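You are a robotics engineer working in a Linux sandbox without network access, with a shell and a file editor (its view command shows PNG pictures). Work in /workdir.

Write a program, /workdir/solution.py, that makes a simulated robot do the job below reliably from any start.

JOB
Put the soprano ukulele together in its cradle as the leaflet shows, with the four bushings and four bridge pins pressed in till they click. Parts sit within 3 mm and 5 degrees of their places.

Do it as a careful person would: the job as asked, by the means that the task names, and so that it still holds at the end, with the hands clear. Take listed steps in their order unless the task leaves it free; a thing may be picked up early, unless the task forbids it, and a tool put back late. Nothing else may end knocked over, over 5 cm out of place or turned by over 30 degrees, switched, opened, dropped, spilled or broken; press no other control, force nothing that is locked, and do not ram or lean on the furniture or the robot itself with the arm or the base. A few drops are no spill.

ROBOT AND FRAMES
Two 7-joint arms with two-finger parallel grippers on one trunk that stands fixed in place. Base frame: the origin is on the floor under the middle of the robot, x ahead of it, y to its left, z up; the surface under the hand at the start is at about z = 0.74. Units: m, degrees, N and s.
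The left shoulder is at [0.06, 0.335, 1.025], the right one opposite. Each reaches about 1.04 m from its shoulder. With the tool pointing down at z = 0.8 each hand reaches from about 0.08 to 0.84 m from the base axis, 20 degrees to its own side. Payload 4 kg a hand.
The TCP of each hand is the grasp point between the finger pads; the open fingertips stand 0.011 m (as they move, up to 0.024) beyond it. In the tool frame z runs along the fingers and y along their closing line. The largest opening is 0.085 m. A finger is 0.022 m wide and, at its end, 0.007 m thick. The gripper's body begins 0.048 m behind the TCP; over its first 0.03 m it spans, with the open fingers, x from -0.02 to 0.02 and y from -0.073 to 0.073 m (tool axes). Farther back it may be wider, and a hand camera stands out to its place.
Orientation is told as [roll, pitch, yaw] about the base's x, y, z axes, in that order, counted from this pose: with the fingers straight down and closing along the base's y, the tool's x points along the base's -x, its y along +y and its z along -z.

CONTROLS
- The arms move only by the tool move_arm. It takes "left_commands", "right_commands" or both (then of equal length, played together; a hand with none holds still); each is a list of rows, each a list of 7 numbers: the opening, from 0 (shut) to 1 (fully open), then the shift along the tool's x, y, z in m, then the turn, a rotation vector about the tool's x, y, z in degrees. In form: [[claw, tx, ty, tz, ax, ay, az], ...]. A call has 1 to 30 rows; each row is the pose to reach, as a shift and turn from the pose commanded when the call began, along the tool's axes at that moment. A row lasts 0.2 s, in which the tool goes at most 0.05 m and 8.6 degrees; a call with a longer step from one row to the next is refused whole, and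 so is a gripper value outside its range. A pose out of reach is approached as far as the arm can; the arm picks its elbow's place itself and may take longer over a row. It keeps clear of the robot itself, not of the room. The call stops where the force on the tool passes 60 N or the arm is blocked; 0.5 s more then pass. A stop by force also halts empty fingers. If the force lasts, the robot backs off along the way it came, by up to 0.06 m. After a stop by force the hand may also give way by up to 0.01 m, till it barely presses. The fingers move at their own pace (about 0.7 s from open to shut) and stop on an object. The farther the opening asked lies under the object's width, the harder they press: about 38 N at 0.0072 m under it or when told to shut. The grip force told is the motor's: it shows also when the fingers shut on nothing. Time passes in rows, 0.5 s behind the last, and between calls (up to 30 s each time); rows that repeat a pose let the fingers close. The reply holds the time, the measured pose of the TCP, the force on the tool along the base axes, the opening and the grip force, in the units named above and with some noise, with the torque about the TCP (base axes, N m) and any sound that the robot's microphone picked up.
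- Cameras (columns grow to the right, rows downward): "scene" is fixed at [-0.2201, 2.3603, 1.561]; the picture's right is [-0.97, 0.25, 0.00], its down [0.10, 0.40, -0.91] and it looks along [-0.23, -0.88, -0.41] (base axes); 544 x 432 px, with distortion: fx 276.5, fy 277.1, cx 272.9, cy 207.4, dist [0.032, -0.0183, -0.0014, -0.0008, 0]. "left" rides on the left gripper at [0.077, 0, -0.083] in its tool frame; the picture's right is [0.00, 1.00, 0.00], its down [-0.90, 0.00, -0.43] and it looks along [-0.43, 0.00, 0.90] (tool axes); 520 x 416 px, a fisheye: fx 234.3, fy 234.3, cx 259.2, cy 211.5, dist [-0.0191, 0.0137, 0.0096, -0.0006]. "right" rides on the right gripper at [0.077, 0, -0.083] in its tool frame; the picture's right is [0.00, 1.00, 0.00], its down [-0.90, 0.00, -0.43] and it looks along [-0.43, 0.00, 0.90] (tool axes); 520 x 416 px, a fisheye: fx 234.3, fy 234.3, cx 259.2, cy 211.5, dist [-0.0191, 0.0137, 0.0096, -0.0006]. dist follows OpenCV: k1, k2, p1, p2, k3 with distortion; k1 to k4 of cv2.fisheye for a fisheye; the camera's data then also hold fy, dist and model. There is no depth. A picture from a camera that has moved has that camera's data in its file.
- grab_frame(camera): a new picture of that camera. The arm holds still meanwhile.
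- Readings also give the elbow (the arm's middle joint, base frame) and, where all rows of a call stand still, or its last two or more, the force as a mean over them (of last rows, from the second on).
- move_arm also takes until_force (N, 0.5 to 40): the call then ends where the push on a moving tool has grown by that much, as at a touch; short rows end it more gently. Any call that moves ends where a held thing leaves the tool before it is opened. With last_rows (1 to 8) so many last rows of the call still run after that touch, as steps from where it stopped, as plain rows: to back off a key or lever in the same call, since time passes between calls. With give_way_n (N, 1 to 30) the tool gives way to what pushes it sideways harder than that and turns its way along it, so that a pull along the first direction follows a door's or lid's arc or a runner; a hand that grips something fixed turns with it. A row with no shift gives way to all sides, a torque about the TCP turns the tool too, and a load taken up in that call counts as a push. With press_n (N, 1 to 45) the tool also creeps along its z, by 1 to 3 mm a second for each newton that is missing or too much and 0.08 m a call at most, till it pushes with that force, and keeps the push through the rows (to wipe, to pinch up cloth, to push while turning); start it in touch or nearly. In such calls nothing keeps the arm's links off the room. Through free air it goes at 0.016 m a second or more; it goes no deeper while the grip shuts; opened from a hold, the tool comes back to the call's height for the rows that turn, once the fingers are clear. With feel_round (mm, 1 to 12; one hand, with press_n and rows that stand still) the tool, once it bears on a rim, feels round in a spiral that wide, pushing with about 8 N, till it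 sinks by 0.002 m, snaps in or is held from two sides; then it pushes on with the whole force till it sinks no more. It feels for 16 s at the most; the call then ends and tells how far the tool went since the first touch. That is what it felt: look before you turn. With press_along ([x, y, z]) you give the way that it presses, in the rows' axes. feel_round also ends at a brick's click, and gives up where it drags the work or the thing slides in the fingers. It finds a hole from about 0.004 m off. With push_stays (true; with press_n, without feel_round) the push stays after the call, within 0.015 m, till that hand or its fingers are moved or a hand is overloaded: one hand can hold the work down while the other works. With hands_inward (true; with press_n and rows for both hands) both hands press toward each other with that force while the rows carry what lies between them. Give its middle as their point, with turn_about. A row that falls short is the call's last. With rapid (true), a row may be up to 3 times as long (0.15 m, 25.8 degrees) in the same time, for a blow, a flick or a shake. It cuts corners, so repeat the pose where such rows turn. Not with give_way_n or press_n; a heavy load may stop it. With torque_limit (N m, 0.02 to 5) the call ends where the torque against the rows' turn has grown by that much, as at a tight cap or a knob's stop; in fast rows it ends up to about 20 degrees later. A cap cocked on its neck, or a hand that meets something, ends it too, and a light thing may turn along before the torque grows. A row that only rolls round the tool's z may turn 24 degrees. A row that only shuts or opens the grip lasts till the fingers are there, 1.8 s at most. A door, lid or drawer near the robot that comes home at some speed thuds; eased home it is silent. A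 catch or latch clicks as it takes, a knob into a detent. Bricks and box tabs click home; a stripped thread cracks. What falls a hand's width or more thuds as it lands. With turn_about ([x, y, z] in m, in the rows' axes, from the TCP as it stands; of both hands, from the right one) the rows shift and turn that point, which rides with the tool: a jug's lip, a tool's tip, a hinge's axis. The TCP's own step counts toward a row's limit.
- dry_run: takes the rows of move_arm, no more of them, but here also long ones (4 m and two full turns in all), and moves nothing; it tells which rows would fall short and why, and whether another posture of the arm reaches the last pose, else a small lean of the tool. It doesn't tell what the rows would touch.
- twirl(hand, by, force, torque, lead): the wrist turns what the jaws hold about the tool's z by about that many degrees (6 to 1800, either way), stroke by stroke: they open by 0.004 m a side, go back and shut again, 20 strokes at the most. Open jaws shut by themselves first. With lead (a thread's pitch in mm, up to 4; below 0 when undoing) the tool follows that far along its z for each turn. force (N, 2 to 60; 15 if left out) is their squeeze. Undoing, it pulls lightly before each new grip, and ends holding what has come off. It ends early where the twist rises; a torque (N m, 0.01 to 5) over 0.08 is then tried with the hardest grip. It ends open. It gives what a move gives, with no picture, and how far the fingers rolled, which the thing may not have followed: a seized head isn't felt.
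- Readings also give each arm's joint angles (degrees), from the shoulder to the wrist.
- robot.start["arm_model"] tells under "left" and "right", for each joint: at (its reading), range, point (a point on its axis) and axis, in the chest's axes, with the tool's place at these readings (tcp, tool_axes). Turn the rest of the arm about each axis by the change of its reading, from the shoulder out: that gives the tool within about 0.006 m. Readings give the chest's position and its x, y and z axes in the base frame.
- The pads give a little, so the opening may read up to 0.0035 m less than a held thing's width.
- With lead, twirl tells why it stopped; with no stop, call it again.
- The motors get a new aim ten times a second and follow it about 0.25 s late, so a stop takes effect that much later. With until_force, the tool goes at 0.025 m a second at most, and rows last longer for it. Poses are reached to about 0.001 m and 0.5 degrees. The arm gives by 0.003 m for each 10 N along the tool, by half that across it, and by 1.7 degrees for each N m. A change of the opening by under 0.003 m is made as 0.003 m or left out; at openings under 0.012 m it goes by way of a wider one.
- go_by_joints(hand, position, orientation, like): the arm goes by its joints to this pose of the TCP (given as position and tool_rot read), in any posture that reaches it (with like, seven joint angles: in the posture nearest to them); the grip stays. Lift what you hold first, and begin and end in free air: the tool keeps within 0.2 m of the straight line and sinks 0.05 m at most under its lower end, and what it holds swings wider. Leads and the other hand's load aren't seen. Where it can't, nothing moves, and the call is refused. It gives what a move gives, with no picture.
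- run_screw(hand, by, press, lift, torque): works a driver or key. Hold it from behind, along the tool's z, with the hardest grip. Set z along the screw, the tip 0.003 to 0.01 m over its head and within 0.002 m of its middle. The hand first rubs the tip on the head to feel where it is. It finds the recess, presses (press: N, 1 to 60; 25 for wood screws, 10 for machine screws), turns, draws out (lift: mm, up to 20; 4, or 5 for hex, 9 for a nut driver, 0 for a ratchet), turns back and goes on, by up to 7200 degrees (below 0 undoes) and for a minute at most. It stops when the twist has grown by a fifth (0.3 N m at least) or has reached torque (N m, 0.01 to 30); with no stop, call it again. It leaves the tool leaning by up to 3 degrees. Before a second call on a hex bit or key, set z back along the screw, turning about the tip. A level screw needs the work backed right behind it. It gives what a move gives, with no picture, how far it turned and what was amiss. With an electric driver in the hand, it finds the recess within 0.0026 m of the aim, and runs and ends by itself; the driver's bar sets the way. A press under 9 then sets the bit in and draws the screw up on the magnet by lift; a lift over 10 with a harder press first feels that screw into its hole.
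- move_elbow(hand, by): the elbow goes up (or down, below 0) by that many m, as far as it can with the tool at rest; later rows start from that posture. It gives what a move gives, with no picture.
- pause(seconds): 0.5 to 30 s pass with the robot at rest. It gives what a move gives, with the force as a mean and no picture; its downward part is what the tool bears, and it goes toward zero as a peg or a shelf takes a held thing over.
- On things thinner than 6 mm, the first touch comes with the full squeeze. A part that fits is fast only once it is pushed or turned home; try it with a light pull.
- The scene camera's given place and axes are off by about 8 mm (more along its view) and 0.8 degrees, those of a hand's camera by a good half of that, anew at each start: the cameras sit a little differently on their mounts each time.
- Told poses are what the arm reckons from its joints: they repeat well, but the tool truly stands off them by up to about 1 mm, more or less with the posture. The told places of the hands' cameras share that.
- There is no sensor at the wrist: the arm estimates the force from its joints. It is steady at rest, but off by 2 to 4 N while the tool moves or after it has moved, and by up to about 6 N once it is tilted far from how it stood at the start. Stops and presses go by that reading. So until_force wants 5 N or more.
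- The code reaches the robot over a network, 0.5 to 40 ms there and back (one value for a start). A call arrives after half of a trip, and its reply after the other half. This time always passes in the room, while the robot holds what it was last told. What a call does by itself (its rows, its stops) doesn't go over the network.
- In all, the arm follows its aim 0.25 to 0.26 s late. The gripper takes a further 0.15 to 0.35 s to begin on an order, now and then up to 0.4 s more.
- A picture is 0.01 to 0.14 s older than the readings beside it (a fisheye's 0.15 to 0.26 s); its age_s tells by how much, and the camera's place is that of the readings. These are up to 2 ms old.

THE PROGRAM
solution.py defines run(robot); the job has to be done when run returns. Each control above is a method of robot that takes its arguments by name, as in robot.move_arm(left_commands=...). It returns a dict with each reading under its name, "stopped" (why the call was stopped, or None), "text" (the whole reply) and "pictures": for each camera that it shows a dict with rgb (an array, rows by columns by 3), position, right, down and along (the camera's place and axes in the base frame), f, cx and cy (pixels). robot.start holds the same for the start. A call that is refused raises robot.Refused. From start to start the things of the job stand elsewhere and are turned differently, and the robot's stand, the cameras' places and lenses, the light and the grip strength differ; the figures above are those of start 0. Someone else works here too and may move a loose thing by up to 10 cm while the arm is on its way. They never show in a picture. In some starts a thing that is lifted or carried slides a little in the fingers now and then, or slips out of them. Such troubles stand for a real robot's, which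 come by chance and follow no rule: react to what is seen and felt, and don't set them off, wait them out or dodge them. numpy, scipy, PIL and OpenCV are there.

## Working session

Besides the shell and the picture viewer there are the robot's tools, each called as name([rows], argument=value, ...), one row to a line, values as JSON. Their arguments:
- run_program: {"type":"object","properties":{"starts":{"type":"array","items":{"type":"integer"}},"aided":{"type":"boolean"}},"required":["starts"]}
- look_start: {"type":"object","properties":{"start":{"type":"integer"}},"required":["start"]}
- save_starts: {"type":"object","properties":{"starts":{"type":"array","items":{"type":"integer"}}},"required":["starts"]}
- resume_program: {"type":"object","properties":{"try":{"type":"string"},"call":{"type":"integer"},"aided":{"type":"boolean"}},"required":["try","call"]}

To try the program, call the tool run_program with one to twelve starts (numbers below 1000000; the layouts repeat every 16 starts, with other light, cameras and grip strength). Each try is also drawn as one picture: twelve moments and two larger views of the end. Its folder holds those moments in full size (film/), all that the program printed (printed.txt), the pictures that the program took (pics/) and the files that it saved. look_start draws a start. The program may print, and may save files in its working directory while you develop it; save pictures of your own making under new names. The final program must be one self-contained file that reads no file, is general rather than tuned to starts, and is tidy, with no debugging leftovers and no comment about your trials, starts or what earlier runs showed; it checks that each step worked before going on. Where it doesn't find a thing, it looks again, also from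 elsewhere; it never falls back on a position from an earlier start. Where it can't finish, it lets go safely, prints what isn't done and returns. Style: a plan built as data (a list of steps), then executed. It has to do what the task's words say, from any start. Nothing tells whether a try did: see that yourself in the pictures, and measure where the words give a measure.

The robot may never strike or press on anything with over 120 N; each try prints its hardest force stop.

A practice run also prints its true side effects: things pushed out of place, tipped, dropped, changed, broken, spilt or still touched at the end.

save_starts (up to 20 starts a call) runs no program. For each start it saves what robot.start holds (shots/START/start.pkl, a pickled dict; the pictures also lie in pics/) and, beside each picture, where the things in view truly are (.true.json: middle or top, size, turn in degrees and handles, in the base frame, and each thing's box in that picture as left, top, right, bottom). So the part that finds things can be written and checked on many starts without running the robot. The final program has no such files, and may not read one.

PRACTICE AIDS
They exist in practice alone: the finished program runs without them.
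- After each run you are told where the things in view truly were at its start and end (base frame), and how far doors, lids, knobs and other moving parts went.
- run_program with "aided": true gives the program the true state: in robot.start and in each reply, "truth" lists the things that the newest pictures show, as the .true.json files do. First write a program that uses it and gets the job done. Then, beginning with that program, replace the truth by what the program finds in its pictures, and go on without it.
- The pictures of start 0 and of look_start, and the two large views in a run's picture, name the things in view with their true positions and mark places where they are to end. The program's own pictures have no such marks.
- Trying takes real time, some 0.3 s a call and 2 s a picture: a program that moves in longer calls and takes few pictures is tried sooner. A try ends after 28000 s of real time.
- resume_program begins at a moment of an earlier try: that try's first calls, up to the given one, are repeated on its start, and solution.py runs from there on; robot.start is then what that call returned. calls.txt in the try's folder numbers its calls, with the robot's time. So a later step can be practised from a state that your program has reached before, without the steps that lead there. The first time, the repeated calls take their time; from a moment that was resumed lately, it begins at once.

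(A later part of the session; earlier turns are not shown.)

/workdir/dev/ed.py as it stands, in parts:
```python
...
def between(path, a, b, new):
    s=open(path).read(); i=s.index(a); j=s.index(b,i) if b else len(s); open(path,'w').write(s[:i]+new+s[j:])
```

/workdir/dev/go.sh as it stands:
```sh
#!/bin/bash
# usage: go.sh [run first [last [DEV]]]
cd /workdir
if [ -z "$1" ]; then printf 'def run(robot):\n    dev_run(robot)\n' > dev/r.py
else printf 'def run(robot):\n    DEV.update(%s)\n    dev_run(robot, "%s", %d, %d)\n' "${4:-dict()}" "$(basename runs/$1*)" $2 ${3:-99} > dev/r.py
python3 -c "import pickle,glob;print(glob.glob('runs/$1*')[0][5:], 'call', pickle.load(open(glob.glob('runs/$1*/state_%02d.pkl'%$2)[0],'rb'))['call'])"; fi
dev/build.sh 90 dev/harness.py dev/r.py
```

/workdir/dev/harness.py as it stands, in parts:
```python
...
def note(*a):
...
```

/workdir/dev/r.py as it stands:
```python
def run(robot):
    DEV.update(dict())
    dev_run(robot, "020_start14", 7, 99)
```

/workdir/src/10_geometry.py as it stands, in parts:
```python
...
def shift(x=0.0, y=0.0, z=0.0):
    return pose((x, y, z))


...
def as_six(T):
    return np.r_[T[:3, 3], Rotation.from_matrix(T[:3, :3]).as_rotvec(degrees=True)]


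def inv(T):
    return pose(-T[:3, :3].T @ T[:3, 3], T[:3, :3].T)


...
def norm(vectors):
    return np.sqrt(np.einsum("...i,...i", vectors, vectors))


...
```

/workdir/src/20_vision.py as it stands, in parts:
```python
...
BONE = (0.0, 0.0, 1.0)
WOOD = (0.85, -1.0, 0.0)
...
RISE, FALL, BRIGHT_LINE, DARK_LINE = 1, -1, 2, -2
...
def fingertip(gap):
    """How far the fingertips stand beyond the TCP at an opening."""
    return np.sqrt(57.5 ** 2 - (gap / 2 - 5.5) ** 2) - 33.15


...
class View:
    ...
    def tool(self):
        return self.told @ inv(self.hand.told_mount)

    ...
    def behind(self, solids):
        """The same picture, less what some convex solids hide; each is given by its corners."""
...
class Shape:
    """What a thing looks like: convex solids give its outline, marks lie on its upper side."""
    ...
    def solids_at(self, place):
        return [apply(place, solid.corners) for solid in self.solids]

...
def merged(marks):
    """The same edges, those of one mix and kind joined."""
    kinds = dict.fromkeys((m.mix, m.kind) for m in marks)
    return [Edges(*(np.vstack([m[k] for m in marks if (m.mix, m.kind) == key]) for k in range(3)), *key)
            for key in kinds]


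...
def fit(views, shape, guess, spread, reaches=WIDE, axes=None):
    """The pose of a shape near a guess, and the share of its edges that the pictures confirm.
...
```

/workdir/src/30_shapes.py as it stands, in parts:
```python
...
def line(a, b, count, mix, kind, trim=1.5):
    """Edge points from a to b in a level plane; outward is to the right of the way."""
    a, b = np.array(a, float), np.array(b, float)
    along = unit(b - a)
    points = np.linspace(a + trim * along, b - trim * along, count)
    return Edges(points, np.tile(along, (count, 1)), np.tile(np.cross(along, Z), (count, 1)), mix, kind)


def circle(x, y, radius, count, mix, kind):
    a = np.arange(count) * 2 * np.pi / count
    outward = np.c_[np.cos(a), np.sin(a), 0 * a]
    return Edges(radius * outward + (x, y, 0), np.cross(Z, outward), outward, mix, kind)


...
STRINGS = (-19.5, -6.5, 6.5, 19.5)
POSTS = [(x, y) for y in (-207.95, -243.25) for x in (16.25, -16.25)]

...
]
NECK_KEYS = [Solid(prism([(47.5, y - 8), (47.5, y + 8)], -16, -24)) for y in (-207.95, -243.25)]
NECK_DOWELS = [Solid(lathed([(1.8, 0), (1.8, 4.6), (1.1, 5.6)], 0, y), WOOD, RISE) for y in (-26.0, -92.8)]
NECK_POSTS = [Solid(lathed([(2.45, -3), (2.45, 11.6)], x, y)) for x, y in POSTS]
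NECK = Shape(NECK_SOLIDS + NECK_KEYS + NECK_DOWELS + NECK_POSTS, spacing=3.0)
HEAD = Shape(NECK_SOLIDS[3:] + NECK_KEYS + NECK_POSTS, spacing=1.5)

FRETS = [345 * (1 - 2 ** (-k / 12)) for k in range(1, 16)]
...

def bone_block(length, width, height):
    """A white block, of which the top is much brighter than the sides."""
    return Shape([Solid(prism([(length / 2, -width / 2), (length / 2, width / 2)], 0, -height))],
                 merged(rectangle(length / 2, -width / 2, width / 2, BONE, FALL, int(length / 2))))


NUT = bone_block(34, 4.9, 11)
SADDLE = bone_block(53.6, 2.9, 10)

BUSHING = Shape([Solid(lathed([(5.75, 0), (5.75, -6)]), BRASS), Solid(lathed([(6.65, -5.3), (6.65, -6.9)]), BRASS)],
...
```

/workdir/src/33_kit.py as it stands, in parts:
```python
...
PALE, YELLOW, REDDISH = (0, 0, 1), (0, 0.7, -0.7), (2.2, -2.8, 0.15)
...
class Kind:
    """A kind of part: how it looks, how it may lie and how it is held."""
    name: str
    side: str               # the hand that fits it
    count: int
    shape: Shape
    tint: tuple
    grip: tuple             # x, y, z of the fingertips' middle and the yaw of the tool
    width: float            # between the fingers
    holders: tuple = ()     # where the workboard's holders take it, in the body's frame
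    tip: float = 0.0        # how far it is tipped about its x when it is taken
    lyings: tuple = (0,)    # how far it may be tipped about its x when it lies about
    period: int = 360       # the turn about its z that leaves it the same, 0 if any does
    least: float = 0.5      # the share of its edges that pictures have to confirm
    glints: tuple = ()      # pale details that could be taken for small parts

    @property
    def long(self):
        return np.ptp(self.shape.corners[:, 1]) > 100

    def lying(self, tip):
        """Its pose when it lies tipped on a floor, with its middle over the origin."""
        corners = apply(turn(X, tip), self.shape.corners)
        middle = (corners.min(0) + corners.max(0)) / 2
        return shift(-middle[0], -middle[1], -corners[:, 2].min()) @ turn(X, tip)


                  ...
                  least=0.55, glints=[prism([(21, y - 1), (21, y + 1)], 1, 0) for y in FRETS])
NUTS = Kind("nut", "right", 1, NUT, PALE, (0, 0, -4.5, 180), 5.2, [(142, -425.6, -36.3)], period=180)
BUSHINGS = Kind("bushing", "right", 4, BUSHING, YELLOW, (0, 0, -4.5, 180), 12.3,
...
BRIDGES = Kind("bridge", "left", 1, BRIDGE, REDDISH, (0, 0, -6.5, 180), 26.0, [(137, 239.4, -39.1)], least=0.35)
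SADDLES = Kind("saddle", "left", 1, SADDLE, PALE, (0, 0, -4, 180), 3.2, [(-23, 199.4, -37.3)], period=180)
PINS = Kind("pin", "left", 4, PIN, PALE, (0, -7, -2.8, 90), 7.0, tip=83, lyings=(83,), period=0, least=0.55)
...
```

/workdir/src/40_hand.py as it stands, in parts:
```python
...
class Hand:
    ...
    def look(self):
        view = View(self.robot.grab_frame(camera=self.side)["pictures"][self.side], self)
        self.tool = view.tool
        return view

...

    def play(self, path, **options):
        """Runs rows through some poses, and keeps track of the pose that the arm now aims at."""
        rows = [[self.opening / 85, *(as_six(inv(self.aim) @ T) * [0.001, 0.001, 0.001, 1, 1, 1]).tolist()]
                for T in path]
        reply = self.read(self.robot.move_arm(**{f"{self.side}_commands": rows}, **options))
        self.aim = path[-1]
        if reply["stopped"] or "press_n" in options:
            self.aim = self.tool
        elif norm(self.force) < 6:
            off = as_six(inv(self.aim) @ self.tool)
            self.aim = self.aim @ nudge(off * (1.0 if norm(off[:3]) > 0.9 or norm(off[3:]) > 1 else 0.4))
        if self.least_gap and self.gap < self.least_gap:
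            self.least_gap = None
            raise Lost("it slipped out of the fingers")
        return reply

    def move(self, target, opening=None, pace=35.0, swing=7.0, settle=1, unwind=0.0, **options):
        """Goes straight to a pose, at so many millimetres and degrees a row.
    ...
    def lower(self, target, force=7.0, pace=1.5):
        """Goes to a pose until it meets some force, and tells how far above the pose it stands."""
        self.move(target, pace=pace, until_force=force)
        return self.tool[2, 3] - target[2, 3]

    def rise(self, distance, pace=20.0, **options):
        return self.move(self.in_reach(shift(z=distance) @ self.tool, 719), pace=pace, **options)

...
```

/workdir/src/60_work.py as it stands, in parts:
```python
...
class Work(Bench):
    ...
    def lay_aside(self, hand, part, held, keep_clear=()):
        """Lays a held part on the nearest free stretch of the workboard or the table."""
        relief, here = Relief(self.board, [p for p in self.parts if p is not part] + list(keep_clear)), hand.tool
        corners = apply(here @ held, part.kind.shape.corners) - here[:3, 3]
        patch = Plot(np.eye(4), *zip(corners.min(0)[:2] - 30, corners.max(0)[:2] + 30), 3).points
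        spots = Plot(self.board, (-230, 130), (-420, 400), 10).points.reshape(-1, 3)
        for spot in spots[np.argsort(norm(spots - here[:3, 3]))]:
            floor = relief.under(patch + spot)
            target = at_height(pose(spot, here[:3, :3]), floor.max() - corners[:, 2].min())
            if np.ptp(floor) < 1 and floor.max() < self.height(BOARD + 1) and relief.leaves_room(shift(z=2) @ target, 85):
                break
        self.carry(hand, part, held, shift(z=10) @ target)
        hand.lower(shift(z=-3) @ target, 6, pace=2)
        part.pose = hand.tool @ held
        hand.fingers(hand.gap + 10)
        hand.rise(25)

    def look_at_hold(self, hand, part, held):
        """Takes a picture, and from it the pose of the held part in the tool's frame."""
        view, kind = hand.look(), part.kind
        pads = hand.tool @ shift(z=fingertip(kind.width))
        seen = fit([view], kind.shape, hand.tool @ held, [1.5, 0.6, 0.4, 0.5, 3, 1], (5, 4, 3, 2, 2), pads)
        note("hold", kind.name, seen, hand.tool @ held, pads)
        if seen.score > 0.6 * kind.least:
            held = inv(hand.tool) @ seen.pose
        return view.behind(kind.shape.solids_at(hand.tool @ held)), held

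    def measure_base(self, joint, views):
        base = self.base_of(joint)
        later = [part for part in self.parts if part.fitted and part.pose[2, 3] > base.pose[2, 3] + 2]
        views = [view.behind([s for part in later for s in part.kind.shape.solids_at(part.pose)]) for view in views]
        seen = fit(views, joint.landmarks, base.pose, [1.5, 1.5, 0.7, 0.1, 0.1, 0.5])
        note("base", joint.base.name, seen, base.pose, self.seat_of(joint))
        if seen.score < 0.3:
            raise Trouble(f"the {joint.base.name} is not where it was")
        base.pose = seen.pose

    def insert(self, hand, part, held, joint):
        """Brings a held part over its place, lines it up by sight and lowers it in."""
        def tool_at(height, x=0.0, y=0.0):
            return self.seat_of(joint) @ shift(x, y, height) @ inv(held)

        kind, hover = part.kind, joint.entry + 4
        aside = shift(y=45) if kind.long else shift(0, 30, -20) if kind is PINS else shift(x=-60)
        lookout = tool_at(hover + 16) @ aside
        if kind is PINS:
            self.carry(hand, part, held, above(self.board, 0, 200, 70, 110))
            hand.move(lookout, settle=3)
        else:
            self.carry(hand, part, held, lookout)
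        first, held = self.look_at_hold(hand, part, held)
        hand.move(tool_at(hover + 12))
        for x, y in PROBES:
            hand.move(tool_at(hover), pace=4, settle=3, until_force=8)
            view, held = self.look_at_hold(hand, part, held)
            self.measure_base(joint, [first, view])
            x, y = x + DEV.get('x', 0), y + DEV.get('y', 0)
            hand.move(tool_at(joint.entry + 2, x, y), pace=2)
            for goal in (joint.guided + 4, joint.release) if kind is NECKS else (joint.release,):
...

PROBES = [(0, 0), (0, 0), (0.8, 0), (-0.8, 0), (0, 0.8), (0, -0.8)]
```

View /workdir/v/a.png

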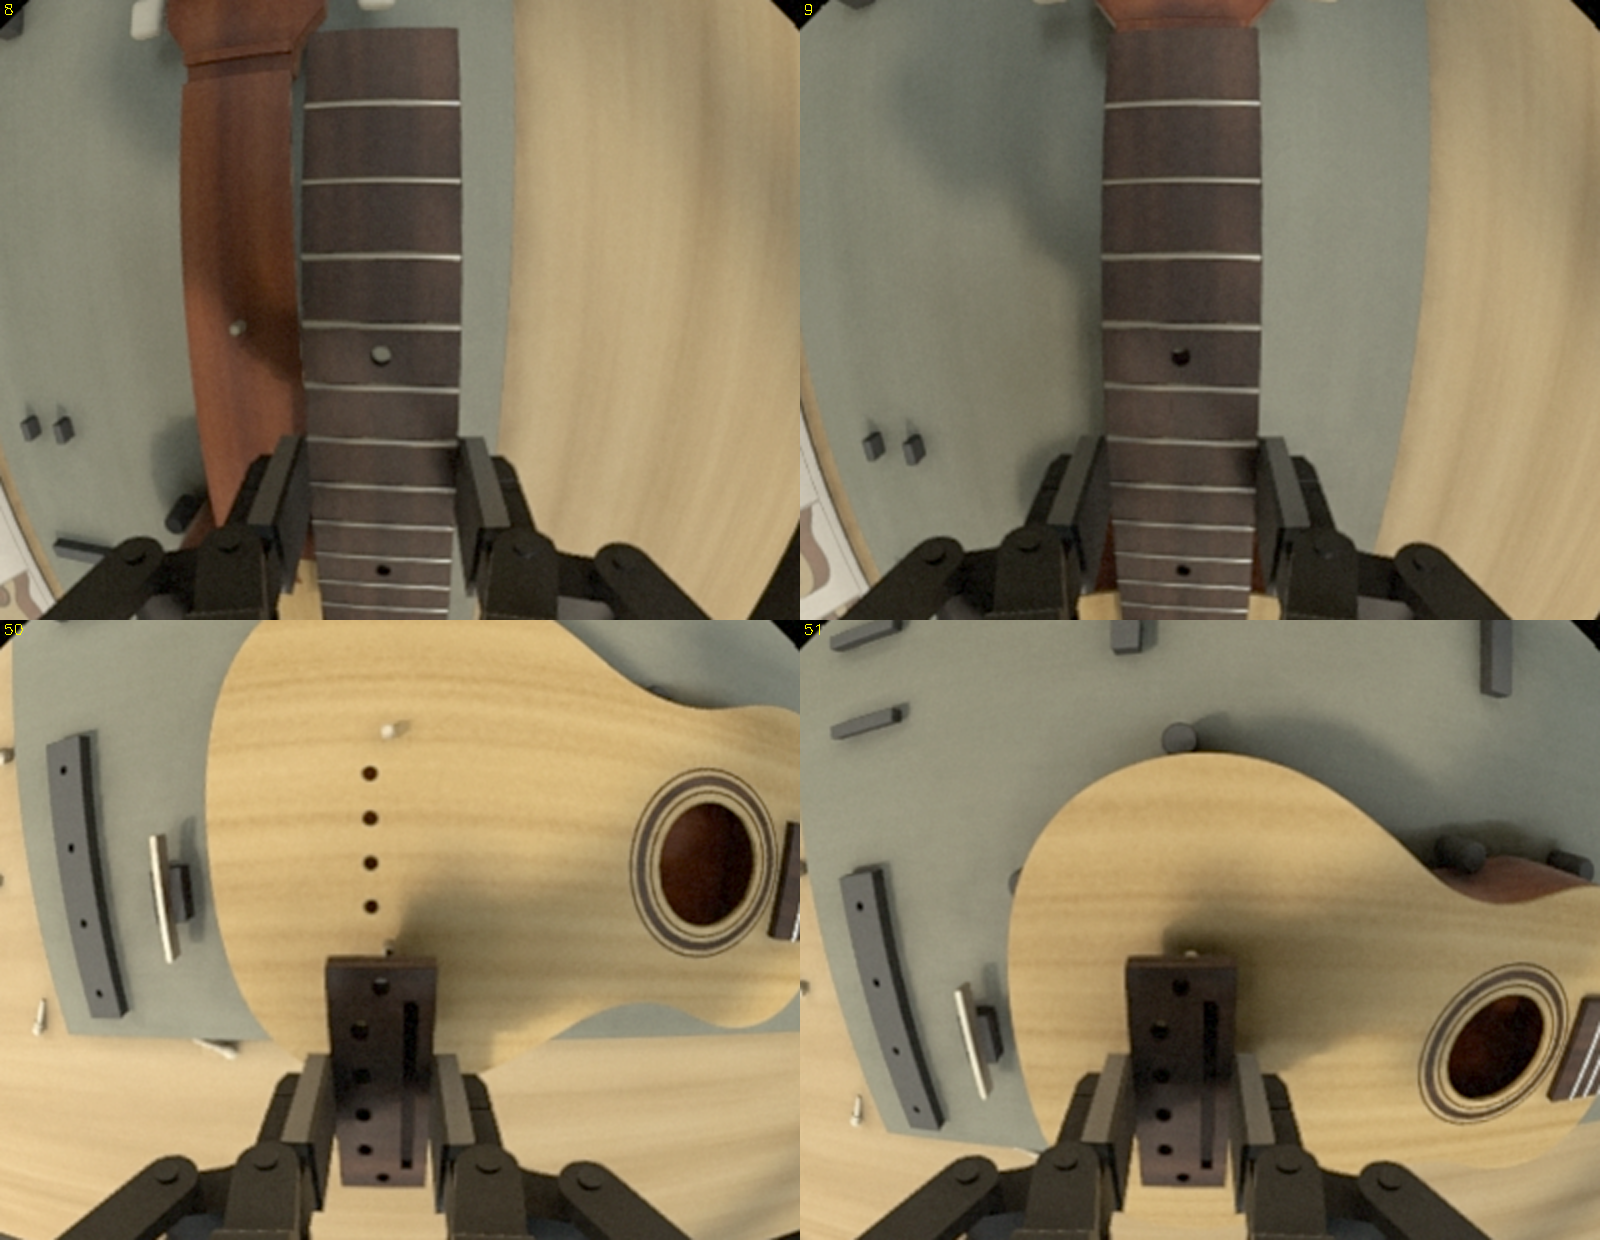

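```bash
cd /workdir; python3 - <<'E'
import sys; sys.path.insert(0,'dev'); from ed import *
s='src/30_shapes.py'
sub(s,'def circle(x, y, radius, count, mix, kind):','def circle(x, y, radius, count, mix, kind, z=0.0):')
sub(s,'radius * outward + (x, y, 0)','radius * outward + (x, y, z)')
sub(s,'for y in (-207.95, -243.25) for x in (16.25, -16.25)]','for y in (-207.75, -242.8) for x in (16.15, -16.15)]')
sub(s,'for y in (-207.95, -243.25)]','for _, y in POSTS[::2]]')
sub(s,', 0, y), WOOD, RISE) for y in (-26.0, -92.8)]',', 0, y)) for y in (-26.0, -92.8)]')
sub(s,'NECK_KEYS + NECK_POSTS, spacing=1.5)','NECK_KEYS + NECK_POSTS,\n             merged([circle(x, y, 2.45, 20, WOOD, RISE, 11.6) for x, y in POSTS]), 2.5)')
sub(s,'''NUT = bone_block(34, 4.9, 11)
SADDLE = bone_block(53.6, 2.9, 10)
''','''def held_bone_block(length, width, height):
    """The same between the fingers, where its ends show against what it is held over."""
    x, y = length / 2, width / 2
    return Shape(bone_block(length, width, height).solids,
                 merged([line((x, -y, -height), (x, y, -height), 9, BONE, FALL, 0.9),
                         line((-x, y, 0), (-x, -y, 0), 9, BONE, FALL, 0.9)]))


NUT_SIZE, SADDLE_SIZE = (34, 4.9, 11), (53.6, 2.9, 10)
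''')
sub(s,'\n\n\ndef bone_block','\n\ndef bone_block')
k='src/33_kit.py'
sub(k,'''"nut", "right", 1, NUT, PALE, (0, 0, -4.5, 180), 5.2, [(142, -425.6, -36.3)], period=180)''','''"nut", "right", 1, bone_block(*NUT_SIZE), PALE, (0, 0, -4.5, 180), 5.2, [(142, -425.6, -36.3)], period=180,
            in_hand=held_bone_block(*NUT_SIZE))''')
sub(k,'''"saddle", "left", 1, SADDLE, PALE, (0, 0, -4, 180), 3.2, [(-23, 199.4, -37.3)], period=180)''','''"saddle", "left", 1, bone_block(*SADDLE_SIZE), PALE, (0, 0, -4, 180), 3.2, [(-23, 199.4, -37.3)],
               period=180, in_hand=held_bone_block(*SADDLE_SIZE))''')
sub(k,'''    glints: tuple = () ''','''    in_hand: Shape = None   # how it looks between the fingers, if that is different
    glints: tuple = () ''')
h='src/40_hand.py'
sub(h,'''    def play(self, path, **options):''','''    def play(self, path, gain=0.4, **options):''')
sub(h,'''norm(off[3:]) > 1 else 0.4))''','''norm(off[3:]) > 1 else gain))''')
sub(h,'''    def rise(''','''    def line_up(self, target):
        """Comes down to a pose in short stages, each making up for what the last one missed by."""
        for height in (3, 2, 1, 0):
            self.play([shift(z=height) @ target] * 2, gain=0.8)
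            note("    line", as_six(inv(shift(z=height) @ target) @ self.tool))

    def feel(self, reach, force=9.0):
        """Feels round for the hole under what it holds, and pushes that in."""
        self.play([self.aim] * 2, press_n=force, feel_round=reach, press_along=(-self.aim[2, :3]).tolist())

    def rise(''')
w='src/60_work.py'
between(w,'    def look_at_hold','    def measure_base','''    def look_at_hold(self, hand, part, held):
        """Takes a picture, and from it the pose of the held part in the tool's frame."""
        view, kind = hand.look(), part.kind
        pads = hand.tool @ shift(z=fingertip(kind.width))
        spread = [1, 0.3, 0.4, 0.5, 2, 1] if kind.period == 360 or kind is PINS else [1, 0, 0.3, 0, 0.5, 0]
        seen = fit([view], kind.in_hand or kind.shape, hand.tool @ held, spread, (5, 4, 3, 2, 2), pads)
        note("hold", kind.name, seen, hand.tool @ held, pads)
        if seen.score > 0.6 * kind.least:
            held = inv(hand.tool) @ seen.pose
        return view.behind(kind.shape.solids_at(hand.tool @ held)), held

''')
between(w,'        first, held = self.look_at_hold','                part.pose = hand.tool @ held','''        taken = held
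        first, _ = self.look_at_hold(hand, part, taken)
        hand.move(tool_at(hover + 12))
        for attempt in range(3):
            hand.move(tool_at(hover), pace=4, settle=3, until_force=8)
            view, held = self.look_at_hold(hand, part, taken)
            self.measure_base(joint, [first, view])
            x, y = (DEV.get('x', 0), DEV.get('y', 0)) if attempt == 0 else (0, 0)
            hand.line_up(tool_at(joint.entry + 1.5, x, y))
            high = hand.lower(tool_at(joint.release, x, y)) + joint.release
            note("lowered", high, hand.force, as_six(inv(tool_at(0)) @ hand.tool))
            if high > joint.guided:
                hand.feel(2.5)
                high = hand.tool[2, 3] - tool_at(0)[2, 3]
                note("felt", high, hand.force, as_six(inv(tool_at(0)) @ hand.tool))
            if high < joint.guided:
''')
sub(w,'joint.entry + 4\n','joint.entry + 6\n')
sub(w,'''

PROBES = [(0, 0), (0, 0), (0.8, 0), (-0.8, 0), (0, 0.8), (0, -0.8)]
''','')
E
dev/go.sh 021 9 99 "dict(x=1.1,y=1.1)"
```

```text
021_start14 call 115
1575 solution.py
```

resume_program(try="021_start14", call=115, aided=true)

```text
start 14: the program ran to its end; ended at 458 s after 215 calls; force stops 0; side effects: kit bushing is still touched; picture: runs/022_start14/film.png
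truly, at the start (base frame, m): ukulele neck middle [0.778, -0.125, 0.779], turned -90.0 degrees; fretboard middle [0.785, 0.171, 0.765], turned -90.0 degrees; bone nut middle [0.775, -0.315, 0.766], turned -90.0 degrees; bridge middle [0.77, 0.35, 0.765], turned -90.0 degrees; bone saddle middle [0.61, 0.31, 0.766], turned -90.0 degrees; bridge pin middle [0.541, 0.429, 0.743], turned -96.0 degrees; bridge pin middle [0.526, 0.309, 0.743], turned 159.0 degrees; tuner bushing middle [0.58, -0.28, 0.764], turned -90.0 degrees; tuner bushing middle [0.61, -0.325, 0.764], turned -90.0 degrees; tuner bushing middle [0.64, -0.28, 0.764], turned -90.0 degrees; tuner bushing middle [0.67, -0.325, 0.764], turned -90.0 degrees; soprano ukulele body middle [0.633, 0.155, 0.784], turned -90.0 degrees; ukulele workboard middle [0.685, 0.02, 0.767], turned -90.0 degrees
truly, at the end (base frame, m): ukulele neck middle [0.6, -0.092, 0.811], turned -89.0 degrees; fretboard middle [0.599, -0.029, 0.825], turned -89.0 degrees; bone nut middle [0.6, -0.138, 0.829], turned -90.0 degrees; bridge middle [0.76, 0.339, 0.765], turned -95.0 degrees; tuner bushing middle [0.617, -0.171, 0.829], turned -90.0 degrees; tuner bushing middle [0.585, -0.171, 0.829], turned -92.0 degrees; tuner bushing middle [0.617, -0.206, 0.83], turned -99.0 degrees; ukulele workboard middle [0.644, 0.018, 0.767], turned -95.0 degrees; yellow plug middle [0.395, 0.663, 0.747], turned 119.0 degrees; soprano ukulele body middle [0.603, 0.153, 0.79], turned -93.0 degrees; yellow lead middle [0.415, 0.768, 0.743]; red lead middle [0.344, 0.768, 0.743]; blue lead middle [0.484, 0.767, 0.743]; green lead middle [0.555, 0.768, 0.743]; teal t-shirt middle [0.658, -0.63, 0.772], its own corners (two of the hem, then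 the upper outer ends) [[0.579, -0.635, 0.741], [0.651, -0.626, 0.741], [0.708, -0.729, 0.741], [0.603, -0.554, 0.741]], the middle of its top edge [0.742, -0.653, 0.745], 20% lying open
bushing 2: it slipped out of the fingers
bushing 4: it is not where it was seen
, line 1445, in assemble
    self.insert(hand, part, held, joint)
    ~~~~~~~~~~~^^^^^^^^^^^^^^^^^^^^^^^^^
  File "solution.py", line 1358, in insert
    self.measure_base(joint, [first, view])
    ~~~~~~~~~~~~~~~~~^^^^^^^^^^^^^^^^^^^^^^
  File "solution.py", line 1336, in measure_base
    raise Trouble(f"the {joint.base.name} is not where it was")
<run_path>.Trouble: the neck is not where it was
```

```bash
cd /workdir; grep -v -E "examine|grip |base |inspect" runs/022*/notes.txt | cut -c6-250 | head -150
```

```text
 160.7 ==== step 9 fit the nut real 0
 186.5 hold nut [-0.14  0.   -0.01 -0.   -0.01  0.  ] [0.5] #2
 189.4 hold nut [-0.1   0.    0.   -0.    0.01 -0.  ] [1.] #3
 190.4     line [ 0.3   0.6  -0.21  0.26 -0.02 -0.13]
 191.3     line [ 0.38 -0.3   0.2  -0.24  0.08 -0.13]
 192.3     line [ 0.1   0.19 -0.61  0.05  0.08  0.27]
 193.2     line [-0.62  0.31  0.47  0.05 -0.02  0.27]
 195.5 lowered 0.51 [2.  0.4 3.9] [ 1.44 -1.36 -0.47  0.06  0.08 -0.23]
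 203.4 misfit 1.69 0.15 0.31
 203.4 ==== step 10 fit bushing 1 real 18
 218.5 hold bushing [-0.4   0.    0.03  0.   -0.04 -0.  ] [0.58] #8
 221.6 hold bushing [-0.39  0.   -0.03 -0.   -0.04 -0.  ] [0.61] #9
 222.6     line [-0.11 -0.14  0.04  0.08 -0.05 -0.06]
 223.5     line [-0.    0.46 -0.17 -0.42  0.05 -0.06]
 224.4     line [ 0.19 -0.44  0.24  0.08 -0.05 -0.06]
 225.4     line [ 0.19 -0.54  0.24  0.08 -0.05 -0.06]
 227.1 lowered 13.96 [0.4 1.2 0.5] [  1.61  -0.31 -13.98  -0.02   0.06   0.04]
 234.4    > the right tool went since the first touch: [-0.0041, 0.0003, -0.0139] stopped in row 2 (right hand): it sank and bears again, or is held from two sides; the commanded pose is now the measured one
 234.4 felt -0.12 [ 1.8 -1.1  1.5] [-2.26 -0.37  0.13  0.08  0.65 -0.07]
 242.5 misfit 1.09 1.08 0.30
 247.8 touch 1.09 [ 1.8 -1.1  1.3]
 252.8    > heard: snap
 252.8 pushed -0.11 [0.9 0.3 2.3] 1
 254.7 ==== step 11 fit bushing 2 real 42
 268.7    > heard: thud stopped in row 5 (right hand): the held thing left the tool; the commanded pose is now the measured one
 268.7 PRINT bushing 2: it slipped out of the fingers
 300.9 hold bushing [-0.21  0.    0.02  0.   -0.03 -0.  ] [0.44] #18
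 303.8 hold bushing [-0.03  0.   -0.01  0.   -0.07  0.  ] [0.64] #19
 305.0     line [-0.07 -0.15 -0.13  0.05  0.31  0.23]
 305.9     line [-0.47 -0.34  0.57  0.05 -0.2  -0.26]
 306.8     line [ 0.42 -0.46 -0.33  0.05 -0.2  -0.26]
 307.7     line [-0.47  0.55 -0.44  0.05  0.31  0.23]
 309.3 lowered 13.93 [-0.1 -0.2  2.7] [  0.84  -0.32 -13.94   0.05   0.31   0.23]
 313.7    > the right tool went since the first touch: [-0.0019, -0.0026, -0.0138] stopped in row 2 (right hand): it sank and bears again, or is held from two sides; the commanded pose is now the measured one
 313.7 felt -0.16 [2.1 0.7 0. ] [-1.11  2.28  0.13  0.25  0.41  0.13]
 321.1 misfit 0.04 2.01 0.82
 327.1 touch 1.02 [ 1.2 -0.5  0.8]
 331.2 pushed 0.92 [ 1.4 -1.1  1.2] 0
 337.4    > heard: snap
 337.4 pushed -0.88 [-7.8 -2.4 28.5] 1
 339.3 ==== step 12 fit bushing 3 real 79
 354.7 hold bushing [-0.44 -0.   -0.01 -0.   -0.03 -0.  ] [0.48] #24
 357.6 hold bushing [-0.41  0.   -0.06  0.   -0.05 -0.  ] [0.57] #25
 358.7     line [ 0.09 -0.22  0.06 -0.08  0.32  0.3 ]
 359.6     line [-0.1   0.08 -0.04  0.42  0.21 -0.2 ]
 360.5     line [ 0.09 -0.32  0.06 -0.08 -0.18  0.31]
 361.4     line [-0.11 -0.22  0.16 -0.08 -0.19 -0.19]
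 363.1 lowered 14.24 [-0.8  0.5  0. ] [  1.77  -1.3  -14.23  -0.08  -0.19  -0.19]
 370.5    > the right tool went since the first touch: [-0.0038, 0.0016, -0.014] stopped in row 2 (right hand): it sank and bears again, or is held from two sides; the commanded pose is now the measured one
 370.5 felt -0.05 [ 2.4 -0.1  1.4] [-2.09 -2.6   0.07 -0.38  0.41 -0.3 ]
 378.7 misfit 0.78 2.36 1.00
 384.0 touch 1.72 [ 1.3 -0.3  1.6]
 389.2    > heard: snap
 389.2 pushed 0.12 [-1.6  0.7  4.2] 1
 391.0 ==== step 13 fit bushing 4 real 102
 398.1 PRINT bushing 4: it is not where it was seen
 454.6 hold bushing [ 0.63  0.    0.06 -0.   -0.01  0.  ] [0.21] #38
 457.5 hold bushing [ 0.66  0.    0.06 -0.   -0.01 -0.  ] [0.25] #39
 457.5 Traceback (most recent call last):
e "solution.py", line 1565, in dev_run
ction(work, *arguments)
~~~~~^^^^^^^^^^^^^^^^^^
e "solution.py", line 1445, in assemble
elf.insert(hand, part, held, joint)
~~~~~~~~~~^^^^^^^^^^^^^^^^^^^^^^^^^
e "solution.py", line 1358, in insert
elf.measure_base(joint, [first, view])
~~~~~~~~~~~~~~~~^^^^^^^^^^^^^^^^^^^^^^
e "solution.py", line 1336, in measure_base
aise Trouble(f"the {joint.base.name} is not where it was")
path>.Trouble: the neck is not where it was
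```

```bash
cd /workdir && ls src dev runs && wc -l src/* && cat src/10_geometry.py src/20_vision.py
```

```text
dev:
base0.py
base1.py
build.sh
cal3.pkl
cal3b.pkl
crop.py
d3.py
devtools.py
e1.py
e10.py
e11.py
e12.py
e13.py
e14.py
e2.py
e3.py
e4.py
e5.py
e6.py
e7.py
e8.py
e9.py
ed.py
edge.py
geo3.pkl
go.sh
harness.py
kin.py
m_all.py
m_body.py
mont.py
pinmap.py
pins.pkl
pins.py
r.py
show.py
sift_cal.py
t.py
t2.py
t_dbg.py
t_ortho.py
t_search.py
t_tint.py
vis.py

runs:
002_start3
003_start3
004_start3
005_start3
006_start1
006_start8
007_start14
008_start14
009_start14
010_start14
011_start14
012_start14
013_start14
014_start14
015_start14
016_start14
017_start0
017_start2
017_start5
017_start8
018_start1
018_start10
018_start11
018_start12
018_start13
018_start14
018_start15
018_start3
018_start4
018_start6
018_start7
018_start9
019_start14
020_start14
021_start14
022_start14

src:
10_geometry.py
20_vision.py
30_shapes.py
33_kit.py
35_search.py
40_hand.py
50_bench.py
60_work.py
90_run.py
   83 src/10_geometry.py
  286 src/20_vision.py
  121 src/30_shapes.py
  133 src/33_kit.py
  168 src/35_search.py
  222 src/40_hand.py
  127 src/50_bench.py
  326 src/60_work.py
   27 src/90_run.py
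 1493 total
import copy
import re
from collections import namedtuple
from dataclasses import dataclass, field
from functools import cached_property, reduce

import cv2
import numpy as np
from scipy import ndimage, optimize
from scipy.spatial.transform import Rotation


# ---------------------------------------------------------------- geometry

X, Y, Z = np.eye(3)


def pose(position=(0, 0, 0), rotation=np.eye(3)):
    T = np.eye(4)
    T[:3, :3], T[:3, 3] = rotation, position
    return T


def shift(x=0.0, y=0.0, z=0.0):
    return pose((x, y, z))


def turn(axis, degrees):
    """A turn about a unit axis through the origin."""
    a = np.radians(degrees)
    K = np.array([[0, -axis[2], axis[1]], [axis[2], 0, -axis[0]], [-axis[1], axis[0], 0]])
    return pose(rotation=np.eye(3) + np.sin(a) * K + (1 - np.cos(a)) * K @ K)


def nudge(six):
    """The pose given by a shift and a rotation vector in degrees."""
    return pose(six[:3], Rotation.from_rotvec(six[3:6], degrees=True).as_matrix())


def as_six(T):
    return np.r_[T[:3, 3], Rotation.from_matrix(T[:3, :3]).as_rotvec(degrees=True)]


def inv(T):
    return pose(-T[:3, :3].T @ T[:3, 3], T[:3, :3].T)


def apply(T, points):
    return np.asarray(points, float) @ T[:3, :3].T + T[:3, 3]


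def norm(vectors):
    return np.sqrt(np.einsum("...i,...i", vectors, vectors))


def unit(vectors):
    return vectors / (norm(vectors)[..., None] + 1e-12)


def angle_between(a, b):
    return np.degrees(np.arccos(np.clip(unit(a) @ unit(b), -1, 1)))


def heading(vector):
    return np.degrees(np.arctan2(vector[1], vector[0]))


def gap_between(A, B):
    """How far apart two poses are: (millimetres, degrees)."""
    six = as_six(inv(A) @ B)
    return norm(six[:3]), norm(six[3:])


def roll_of(T):
    """The share of a turn that is about its own z, from -180 to 180 degrees."""
    return np.degrees(np.arctan2(T[1, 0] - T[0, 1], T[0, 0] + T[1, 1]))


def at_height(T, z):
    return shift(z=z - T[2, 3]) @ T


DOWN = turn(Y, 180)     # the tool pointing down, its camera on the robot's side


# ---------------------------------------------------------------- pictures and edge fitting

# Mixes of red, green and blue in which one material stands out from its surroundings.
GREY = (0.33, 0.34, 0.33)
RED = (1.0, 0.0, 0.0)
GREEN = (0.0, 1.0, 0.0)
BONE = (0.0, 0.0, 1.0)
WOOD = (0.85, -1.0, 0.0)
ROSEWOOD = (1.7, -2.2, 0.0)
BRASS = (-0.15, 1.0, -1.0)

# Kinds of edge: the mix rises or falls outward, or is a thin bright or dark line.
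RISE, FALL, BRIGHT_LINE, DARK_LINE = 1, -1, 2, -2

Edges = namedtuple("Edges", "points along outward mix kind")


@dataclass(eq=False)
class Solid:
    """A convex solid, and the kind of edge that it makes against its background, if it makes any."""
    corners: np.ndarray
    mix: tuple = None
    kind: int = FALL


def fingertip(gap):
    """How far the fingertips stand beyond the TCP at an opening."""
    return np.sqrt(57.5 ** 2 - (gap / 2 - 5.5) ** 2) - 33.15


def hand_blocks(gap):
    """Boxes, in the tool's frame, round the parts of the hand that its camera sees: (low, high)."""
    tip, half = fingertip(gap), gap / 2
    blocks = [((-22, -78, -200), (22, 78, -54))]
    for near, inner, outer, back in ((10, half + 0.3, half + 9, 0), (9, half + 8, half + 15, 5),
                                     (14, half, 78, 44), (20, min(half, 28), 78, 56)):
        blocks += [((-12, inner, -200), (near, outer, tip - back)), ((-12, -outer, -200), (near, -inner, tip - back))]
    return np.array(blocks)


class View:
    """A picture from a hand's fisheye camera, with the place it was taken from."""

    def __init__(self, picture, hand):
        self.hand, self.gap = hand, hand.gap
        self.rgb = np.asarray(picture["rgb"], np.float32)
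        axes = np.array([picture["right"], picture["down"], picture["along"]], float).T
        self.told = pose(np.array(picture["position"]) * 1000, Rotation.from_matrix(axes).as_matrix())
        self.focal = np.array([picture["f"], picture.get("fy", picture["f"])])
        self.centre = np.array([picture["cx"], picture["cy"]])
        self.bend = np.r_[np.array(picture["dist"])[3::-1], 1]
        self.mixes = {}
        self.hidden = np.zeros(self.rgb.shape[:2], np.uint8)

    @property
    def tool(self):
        return self.told @ inv(self.hand.told_mount)

    @property
    def camera(self):
        return self.tool @ self.hand.mount

    def lens(self, points):
        """Pixels of points given in the camera's frame."""
        radius = norm(points[..., :2]) + 1e-9
        angle = np.arctan2(radius, points[..., 2])
        bent = angle * np.polyval(self.bend, angle ** 2)
        return points[..., :2] * (bent / radius)[..., None] * self.focal + self.centre

    def pixels(self, points):
        return self.lens(apply(inv(self.camera), points))

    def rays(self, px):
        """The directions, in the room, in which some pixels look."""
        flat = (np.asarray(px, float) - self.centre) / self.focal
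        angle = bent = norm(flat)[..., None]
        for _ in range(6):
            angle = bent / np.polyval(self.bend, angle ** 2)
        return np.concatenate([unit(flat) * np.sin(angle), np.cos(angle)], -1) @ self.camera[:3, :3].T

    def sees(self, points, rim=6):
        """Which points, in the camera's frame, lie in the picture and not behind the hand."""
        px = self.lens(points)
        height, width = self.rgb.shape[:2]
        seen = (points[..., 2] > 0) & (norm(px - self.centre) < width / 2 - rim)
        seen &= (px[..., 1] > rim) & (px[..., 1] < height - rim)
        slopes = 1 / np.float32(np.moveaxis(points @ self.hand.mount[:3, :3].T + 1e-9, -1, 0))
        for block in np.float32(hand_blocks(self.gap) - self.hand.mount[:3, 3]):
            spans = [(low * slope, high * slope) for low, high, slope in zip(*block, slopes)]
            enter = reduce(np.maximum, (np.minimum(*span) for span in spans))
            leave = reduce(np.minimum, (np.maximum(*span) for span in spans))
            seen &= (enter > leave) | (enter > 1)
        cells = np.clip(np.rint(px), 0, (width - 1, height - 1)).astype(int)
        return seen & (self.hidden[cells[..., 1], cells[..., 0]] == 0)

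    def behind(self, solids):
        """The same picture, less what some convex solids hide; each is given by its corners."""
        view = copy.copy(self)
        view.hidden = self.hidden.copy()
        for corners in solids:
            ring = silhouette(corners, perspective(corners, self.camera[:3, 3]))
            border = np.linspace(ring, np.roll(ring, -1, 0), 8, axis=1).reshape(-1, 3)
            outline = [np.int32(self.pixels(border) * 16)]
            cv2.fillPoly(view.hidden, outline, 1, shift=4)
            cv2.polylines(view.hidden, outline, True, 1, 2, shift=4)
        return view

    def sample(self, mix, px):
        if mix not in self.mixes:
            mixed = (self.rgb * self.hand.balance) @ np.array(mix)
            self.mixes[mix] = cv2.GaussianBlur(mixed, (0, 0), 0.6)
        return ndimage.map_coordinates(self.mixes[mix], [px[..., 1], px[..., 0]], order=1, mode="nearest")

    def colours(self, points):
        """The colours at a grid of points of the room, and which of them are in sight."""
        local = apply(inv(self.camera), points)
        px = self.lens(local).astype(np.float32)
        colours = cv2.remap(self.rgb, px[..., 0], px[..., 1], cv2.INTER_LINEAR)
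        return colours * self.hand.balance, self.sees(local)


@dataclass
class Shape:
    """What a thing looks like: convex solids give its outline, marks lie on its upper side."""
    solids: list = field(default_factory=list)
    marks: list = field(default_factory=list)
    spacing: float = 2.0

    @cached_property
    def corners(self):
        return np.vstack([solid.corners for solid in self.solids] or [mark.points for mark in self.marks])

    @cached_property
    def middle(self):
        return (self.corners.min(0) + self.corners.max(0)) / 2

    def solids_at(self, place):
        return [apply(place, solid.corners) for solid in self.solids]

    def edges(self, eye):
        """The edges that show from a point given in the shape's frame."""
        return (self.marks if eye[2] > 0 else []) + self.outline(eye)

    def outline(self, eye):
        if not any(solid.mix for solid in self.solids):
            return []
        flat = perspective(self.corners, eye)
        rings = [silhouette(solid.corners, flat) for solid in self.solids]
        outlines, found = [flat(ring) for ring in rings], []
        for solid, ring in zip(self.solids, rings):
            if solid.mix is None:
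                continue
            sides = np.roll(ring, -1, 0) - ring
            ends = np.cumsum(norm(sides))
            spots = np.arange(self.spacing / 2, ends[-1], self.spacing)
            side = np.searchsorted(ends, spots)
            along = unit(sides[side])
            points = ring[side] + sides[side] - along * (ends[side] - spots)[:, None]
            outward = unit(np.cross(along, points - eye))
            outward *= np.sign(((points - solid.corners.mean(0)) * outward).sum(1))[:, None]
            free = angle_sine(along, points - eye) > 0.35
            beside = flat(points + 0.6 * outward)
            for other, outline in zip(rings, outlines):
                if other is not ring and (outline.max(0) > beside.min(0)).all() and (outline.min(0) < beside.max(0)).all():
                    free &= ~inside_convex(outline, beside)
            found.append(Edges(points[free], along[free], outward[free], solid.mix, solid.kind))
        return merged(found)


def perspective(corners, eye):
    """A function that flattens points as an eye sees them when it looks toward some corners."""
    ahead = unit(unit(corners - eye).mean(0))
    across = np.linalg.svd(ahead[None])[2][1:]
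    return lambda points: (points - eye) @ across.T / np.maximum((points - eye) @ ahead, 1)[:, None]


def silhouette(corners, flat):
    return corners[cv2.convexHull(np.float32(flat(corners) * 1000), returnPoints=False)[:, 0]]


def merged(marks):
    """The same edges, those of one mix and kind joined."""
    kinds = dict.fromkeys((m.mix, m.kind) for m in marks)
    return [Edges(*(np.vstack([m[k] for m in marks if (m.mix, m.kind) == key]) for k in range(3)), *key)
            for key in kinds]


def angle_sine(a, b):
    return norm(np.cross(unit(a), unit(b)))


def hull(points):
    """The outline of some points, seen from above."""
    return cv2.convexHull(np.float32(points[:, :2]).copy())[:, 0].astype(float)


def inside_convex(ring, points):
    sides, to = np.roll(ring, -1, 0) - ring, points[..., None, :] - ring
    turns = sides[:, 0] * to[..., 1] - sides[:, 1] * to[..., 0]
    return (turns > 0).all(-1) | (turns < 0).all(-1)


def match_edges(view, shape, place, reach):
    """Pairs the visible edge points of a shape with the picture's edges within reach (pixels).

    place is the shape's pose in the camera's frame. Returns the points, the pixels found for
    them, the directions searched and weights, which are zero where there is no edge.
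    """
    found = [(np.zeros((0, 3)), np.zeros((0, 2)), np.zeros((0, 2)), np.zeros(0))]
    steps = np.arange(-reach - 2, reach + 2.01, 0.5)
    for edges in shape.edges(inv(place)[:3, 3]):
        seen = view.sees(apply(place, edges.points + 0.8 * edges.outward))
        if not seen.any():
            continue
        points = edges.points[seen]
        px, further, outside = (view.lens(apply(place, points + 0.1 * d))
                                for d in (0, edges.along[seen], edges.outward[seen]))
        tangent = unit(further - px)
        normal = tangent[:, ::-1] * (-1, 1)
        normal *= np.sign((normal * (outside - px)).sum(1))[:, None]
        line = px[:, None] + steps[:, None] * normal[:, None]
        profile = np.mean([view.sample(edges.mix, line + k * tangent[:, None]) for k in (-1, 0, 1)], 0)
        if abs(edges.kind) == 1:
            answer = (profile[:, 5:-1] - profile[:, 1:-5]) * edges.kind / 2
        else:
            answer = (2 * profile[:, 3:-3] - profile[:, 6:] - profile[:, :-6]) * edges.kind / 4
        before, middle, after = answer[:, :-2], answer[:, 1:-1], answer[:, 2:]
        merit = np.where((middle >= before) & (middle > after), middle, 0)
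        merit = merit * np.exp(-0.5 * (steps[4:-4] / (0.8 * reach)) ** 2)
        best = np.arange(len(points)), merit.argmax(1)
        a, b, c = before[best], middle[best], after[best]
        offset = steps[4:-4][best[1]] + 0.25 * np.clip((a - c) / np.minimum(a - 2 * b + c, -1e-6), -2, 2)
        weight = np.where(merit[best] > 1.2, np.minimum(b / 6, 1), 0)
        found.append((points, px + offset[:, None] * normal, normal, weight))
    return [np.concatenate(column) for column in zip(*found)]


def refine(sights, spread, reaches):
    """Finds the parameters, near zero, that lay shapes onto the edges in their pictures.

    sights are (view, shape, place), place giving the shape's pose in the camera's frame for some
    parameters; spread says how far each parameter is expected from zero. Returns the parameters
    and, for each sight, how many edge points were in view and how many of them fit.
    """
    spread = np.maximum(np.array(spread, float), 1e-4)
    x, loose = np.zeros(len(spread)), np.flatnonzero(spread > 1e-3)

    def misfits(x):
        return [((view.lens(apply(place(x), points)) - px) * normal).sum(1)
                for (view, _, place), (points, px, normal, _) in zip(sights, matches)]

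    for reach in reaches:
        matches = [match_edges(view, shape, place(x), reach) for view, shape, place in sights]
        strength = np.concatenate([m[3] for m in matches])
        misfit = np.concatenate(misfits(x))
        slopes = np.zeros((len(misfit), len(x)))
        for k in loose:
            slopes[:, k] = (np.concatenate(misfits(x + 0.01 * np.eye(len(x))[k])) - misfit) / 0.01
        step = np.zeros(len(x))
        for width in (0.8, 0.5, 0.3, 0.25, 0.25):
            weight = 3 * strength / (1 + ((misfit + slopes @ step) / (width * reach)) ** 2) ** 2
            step = -np.linalg.solve(slopes.T @ (weight[:, None] * slopes) + np.diag(spread ** -2),
                                    slopes.T @ (weight * misfit) + x / spread ** 2)
        x = x + step
    return x, [(len(r), float((m[3] * (abs(r) < 0.8)).sum())) for r, m in zip(misfits(x), matches)]


Fit = namedtuple("Fit", "pose score scores")
NEAR, WIDE = (3, 2, 2), (8, 6, 4, 3, 2, 2)


def fit(views, shape, guess, spread, reaches=WIDE, axes=None):
    """The pose of a shape near a guess, and the share of its edges that the pictures confirm.

    spread holds the doubt in the guess: shifts along some axes, then turns about them. Unless
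    given, these are the room's axes through the shape's middle.
    """
    if axes is None:
        axes = pose(apply(guess, shape.middle))
    local = inv(axes) @ guess
    sights = [(view, shape, lambda x, eye=inv(view.camera) @ axes: eye @ nudge(x) @ local) for view in views]
    x, counts = refine(sights, spread, reaches)
    seen, fitting = np.array(counts).T
    return Fit(axes @ nudge(x) @ local, fitting.sum() / max(seen.sum(), 16), fitting / np.maximum(seen, 16))
```

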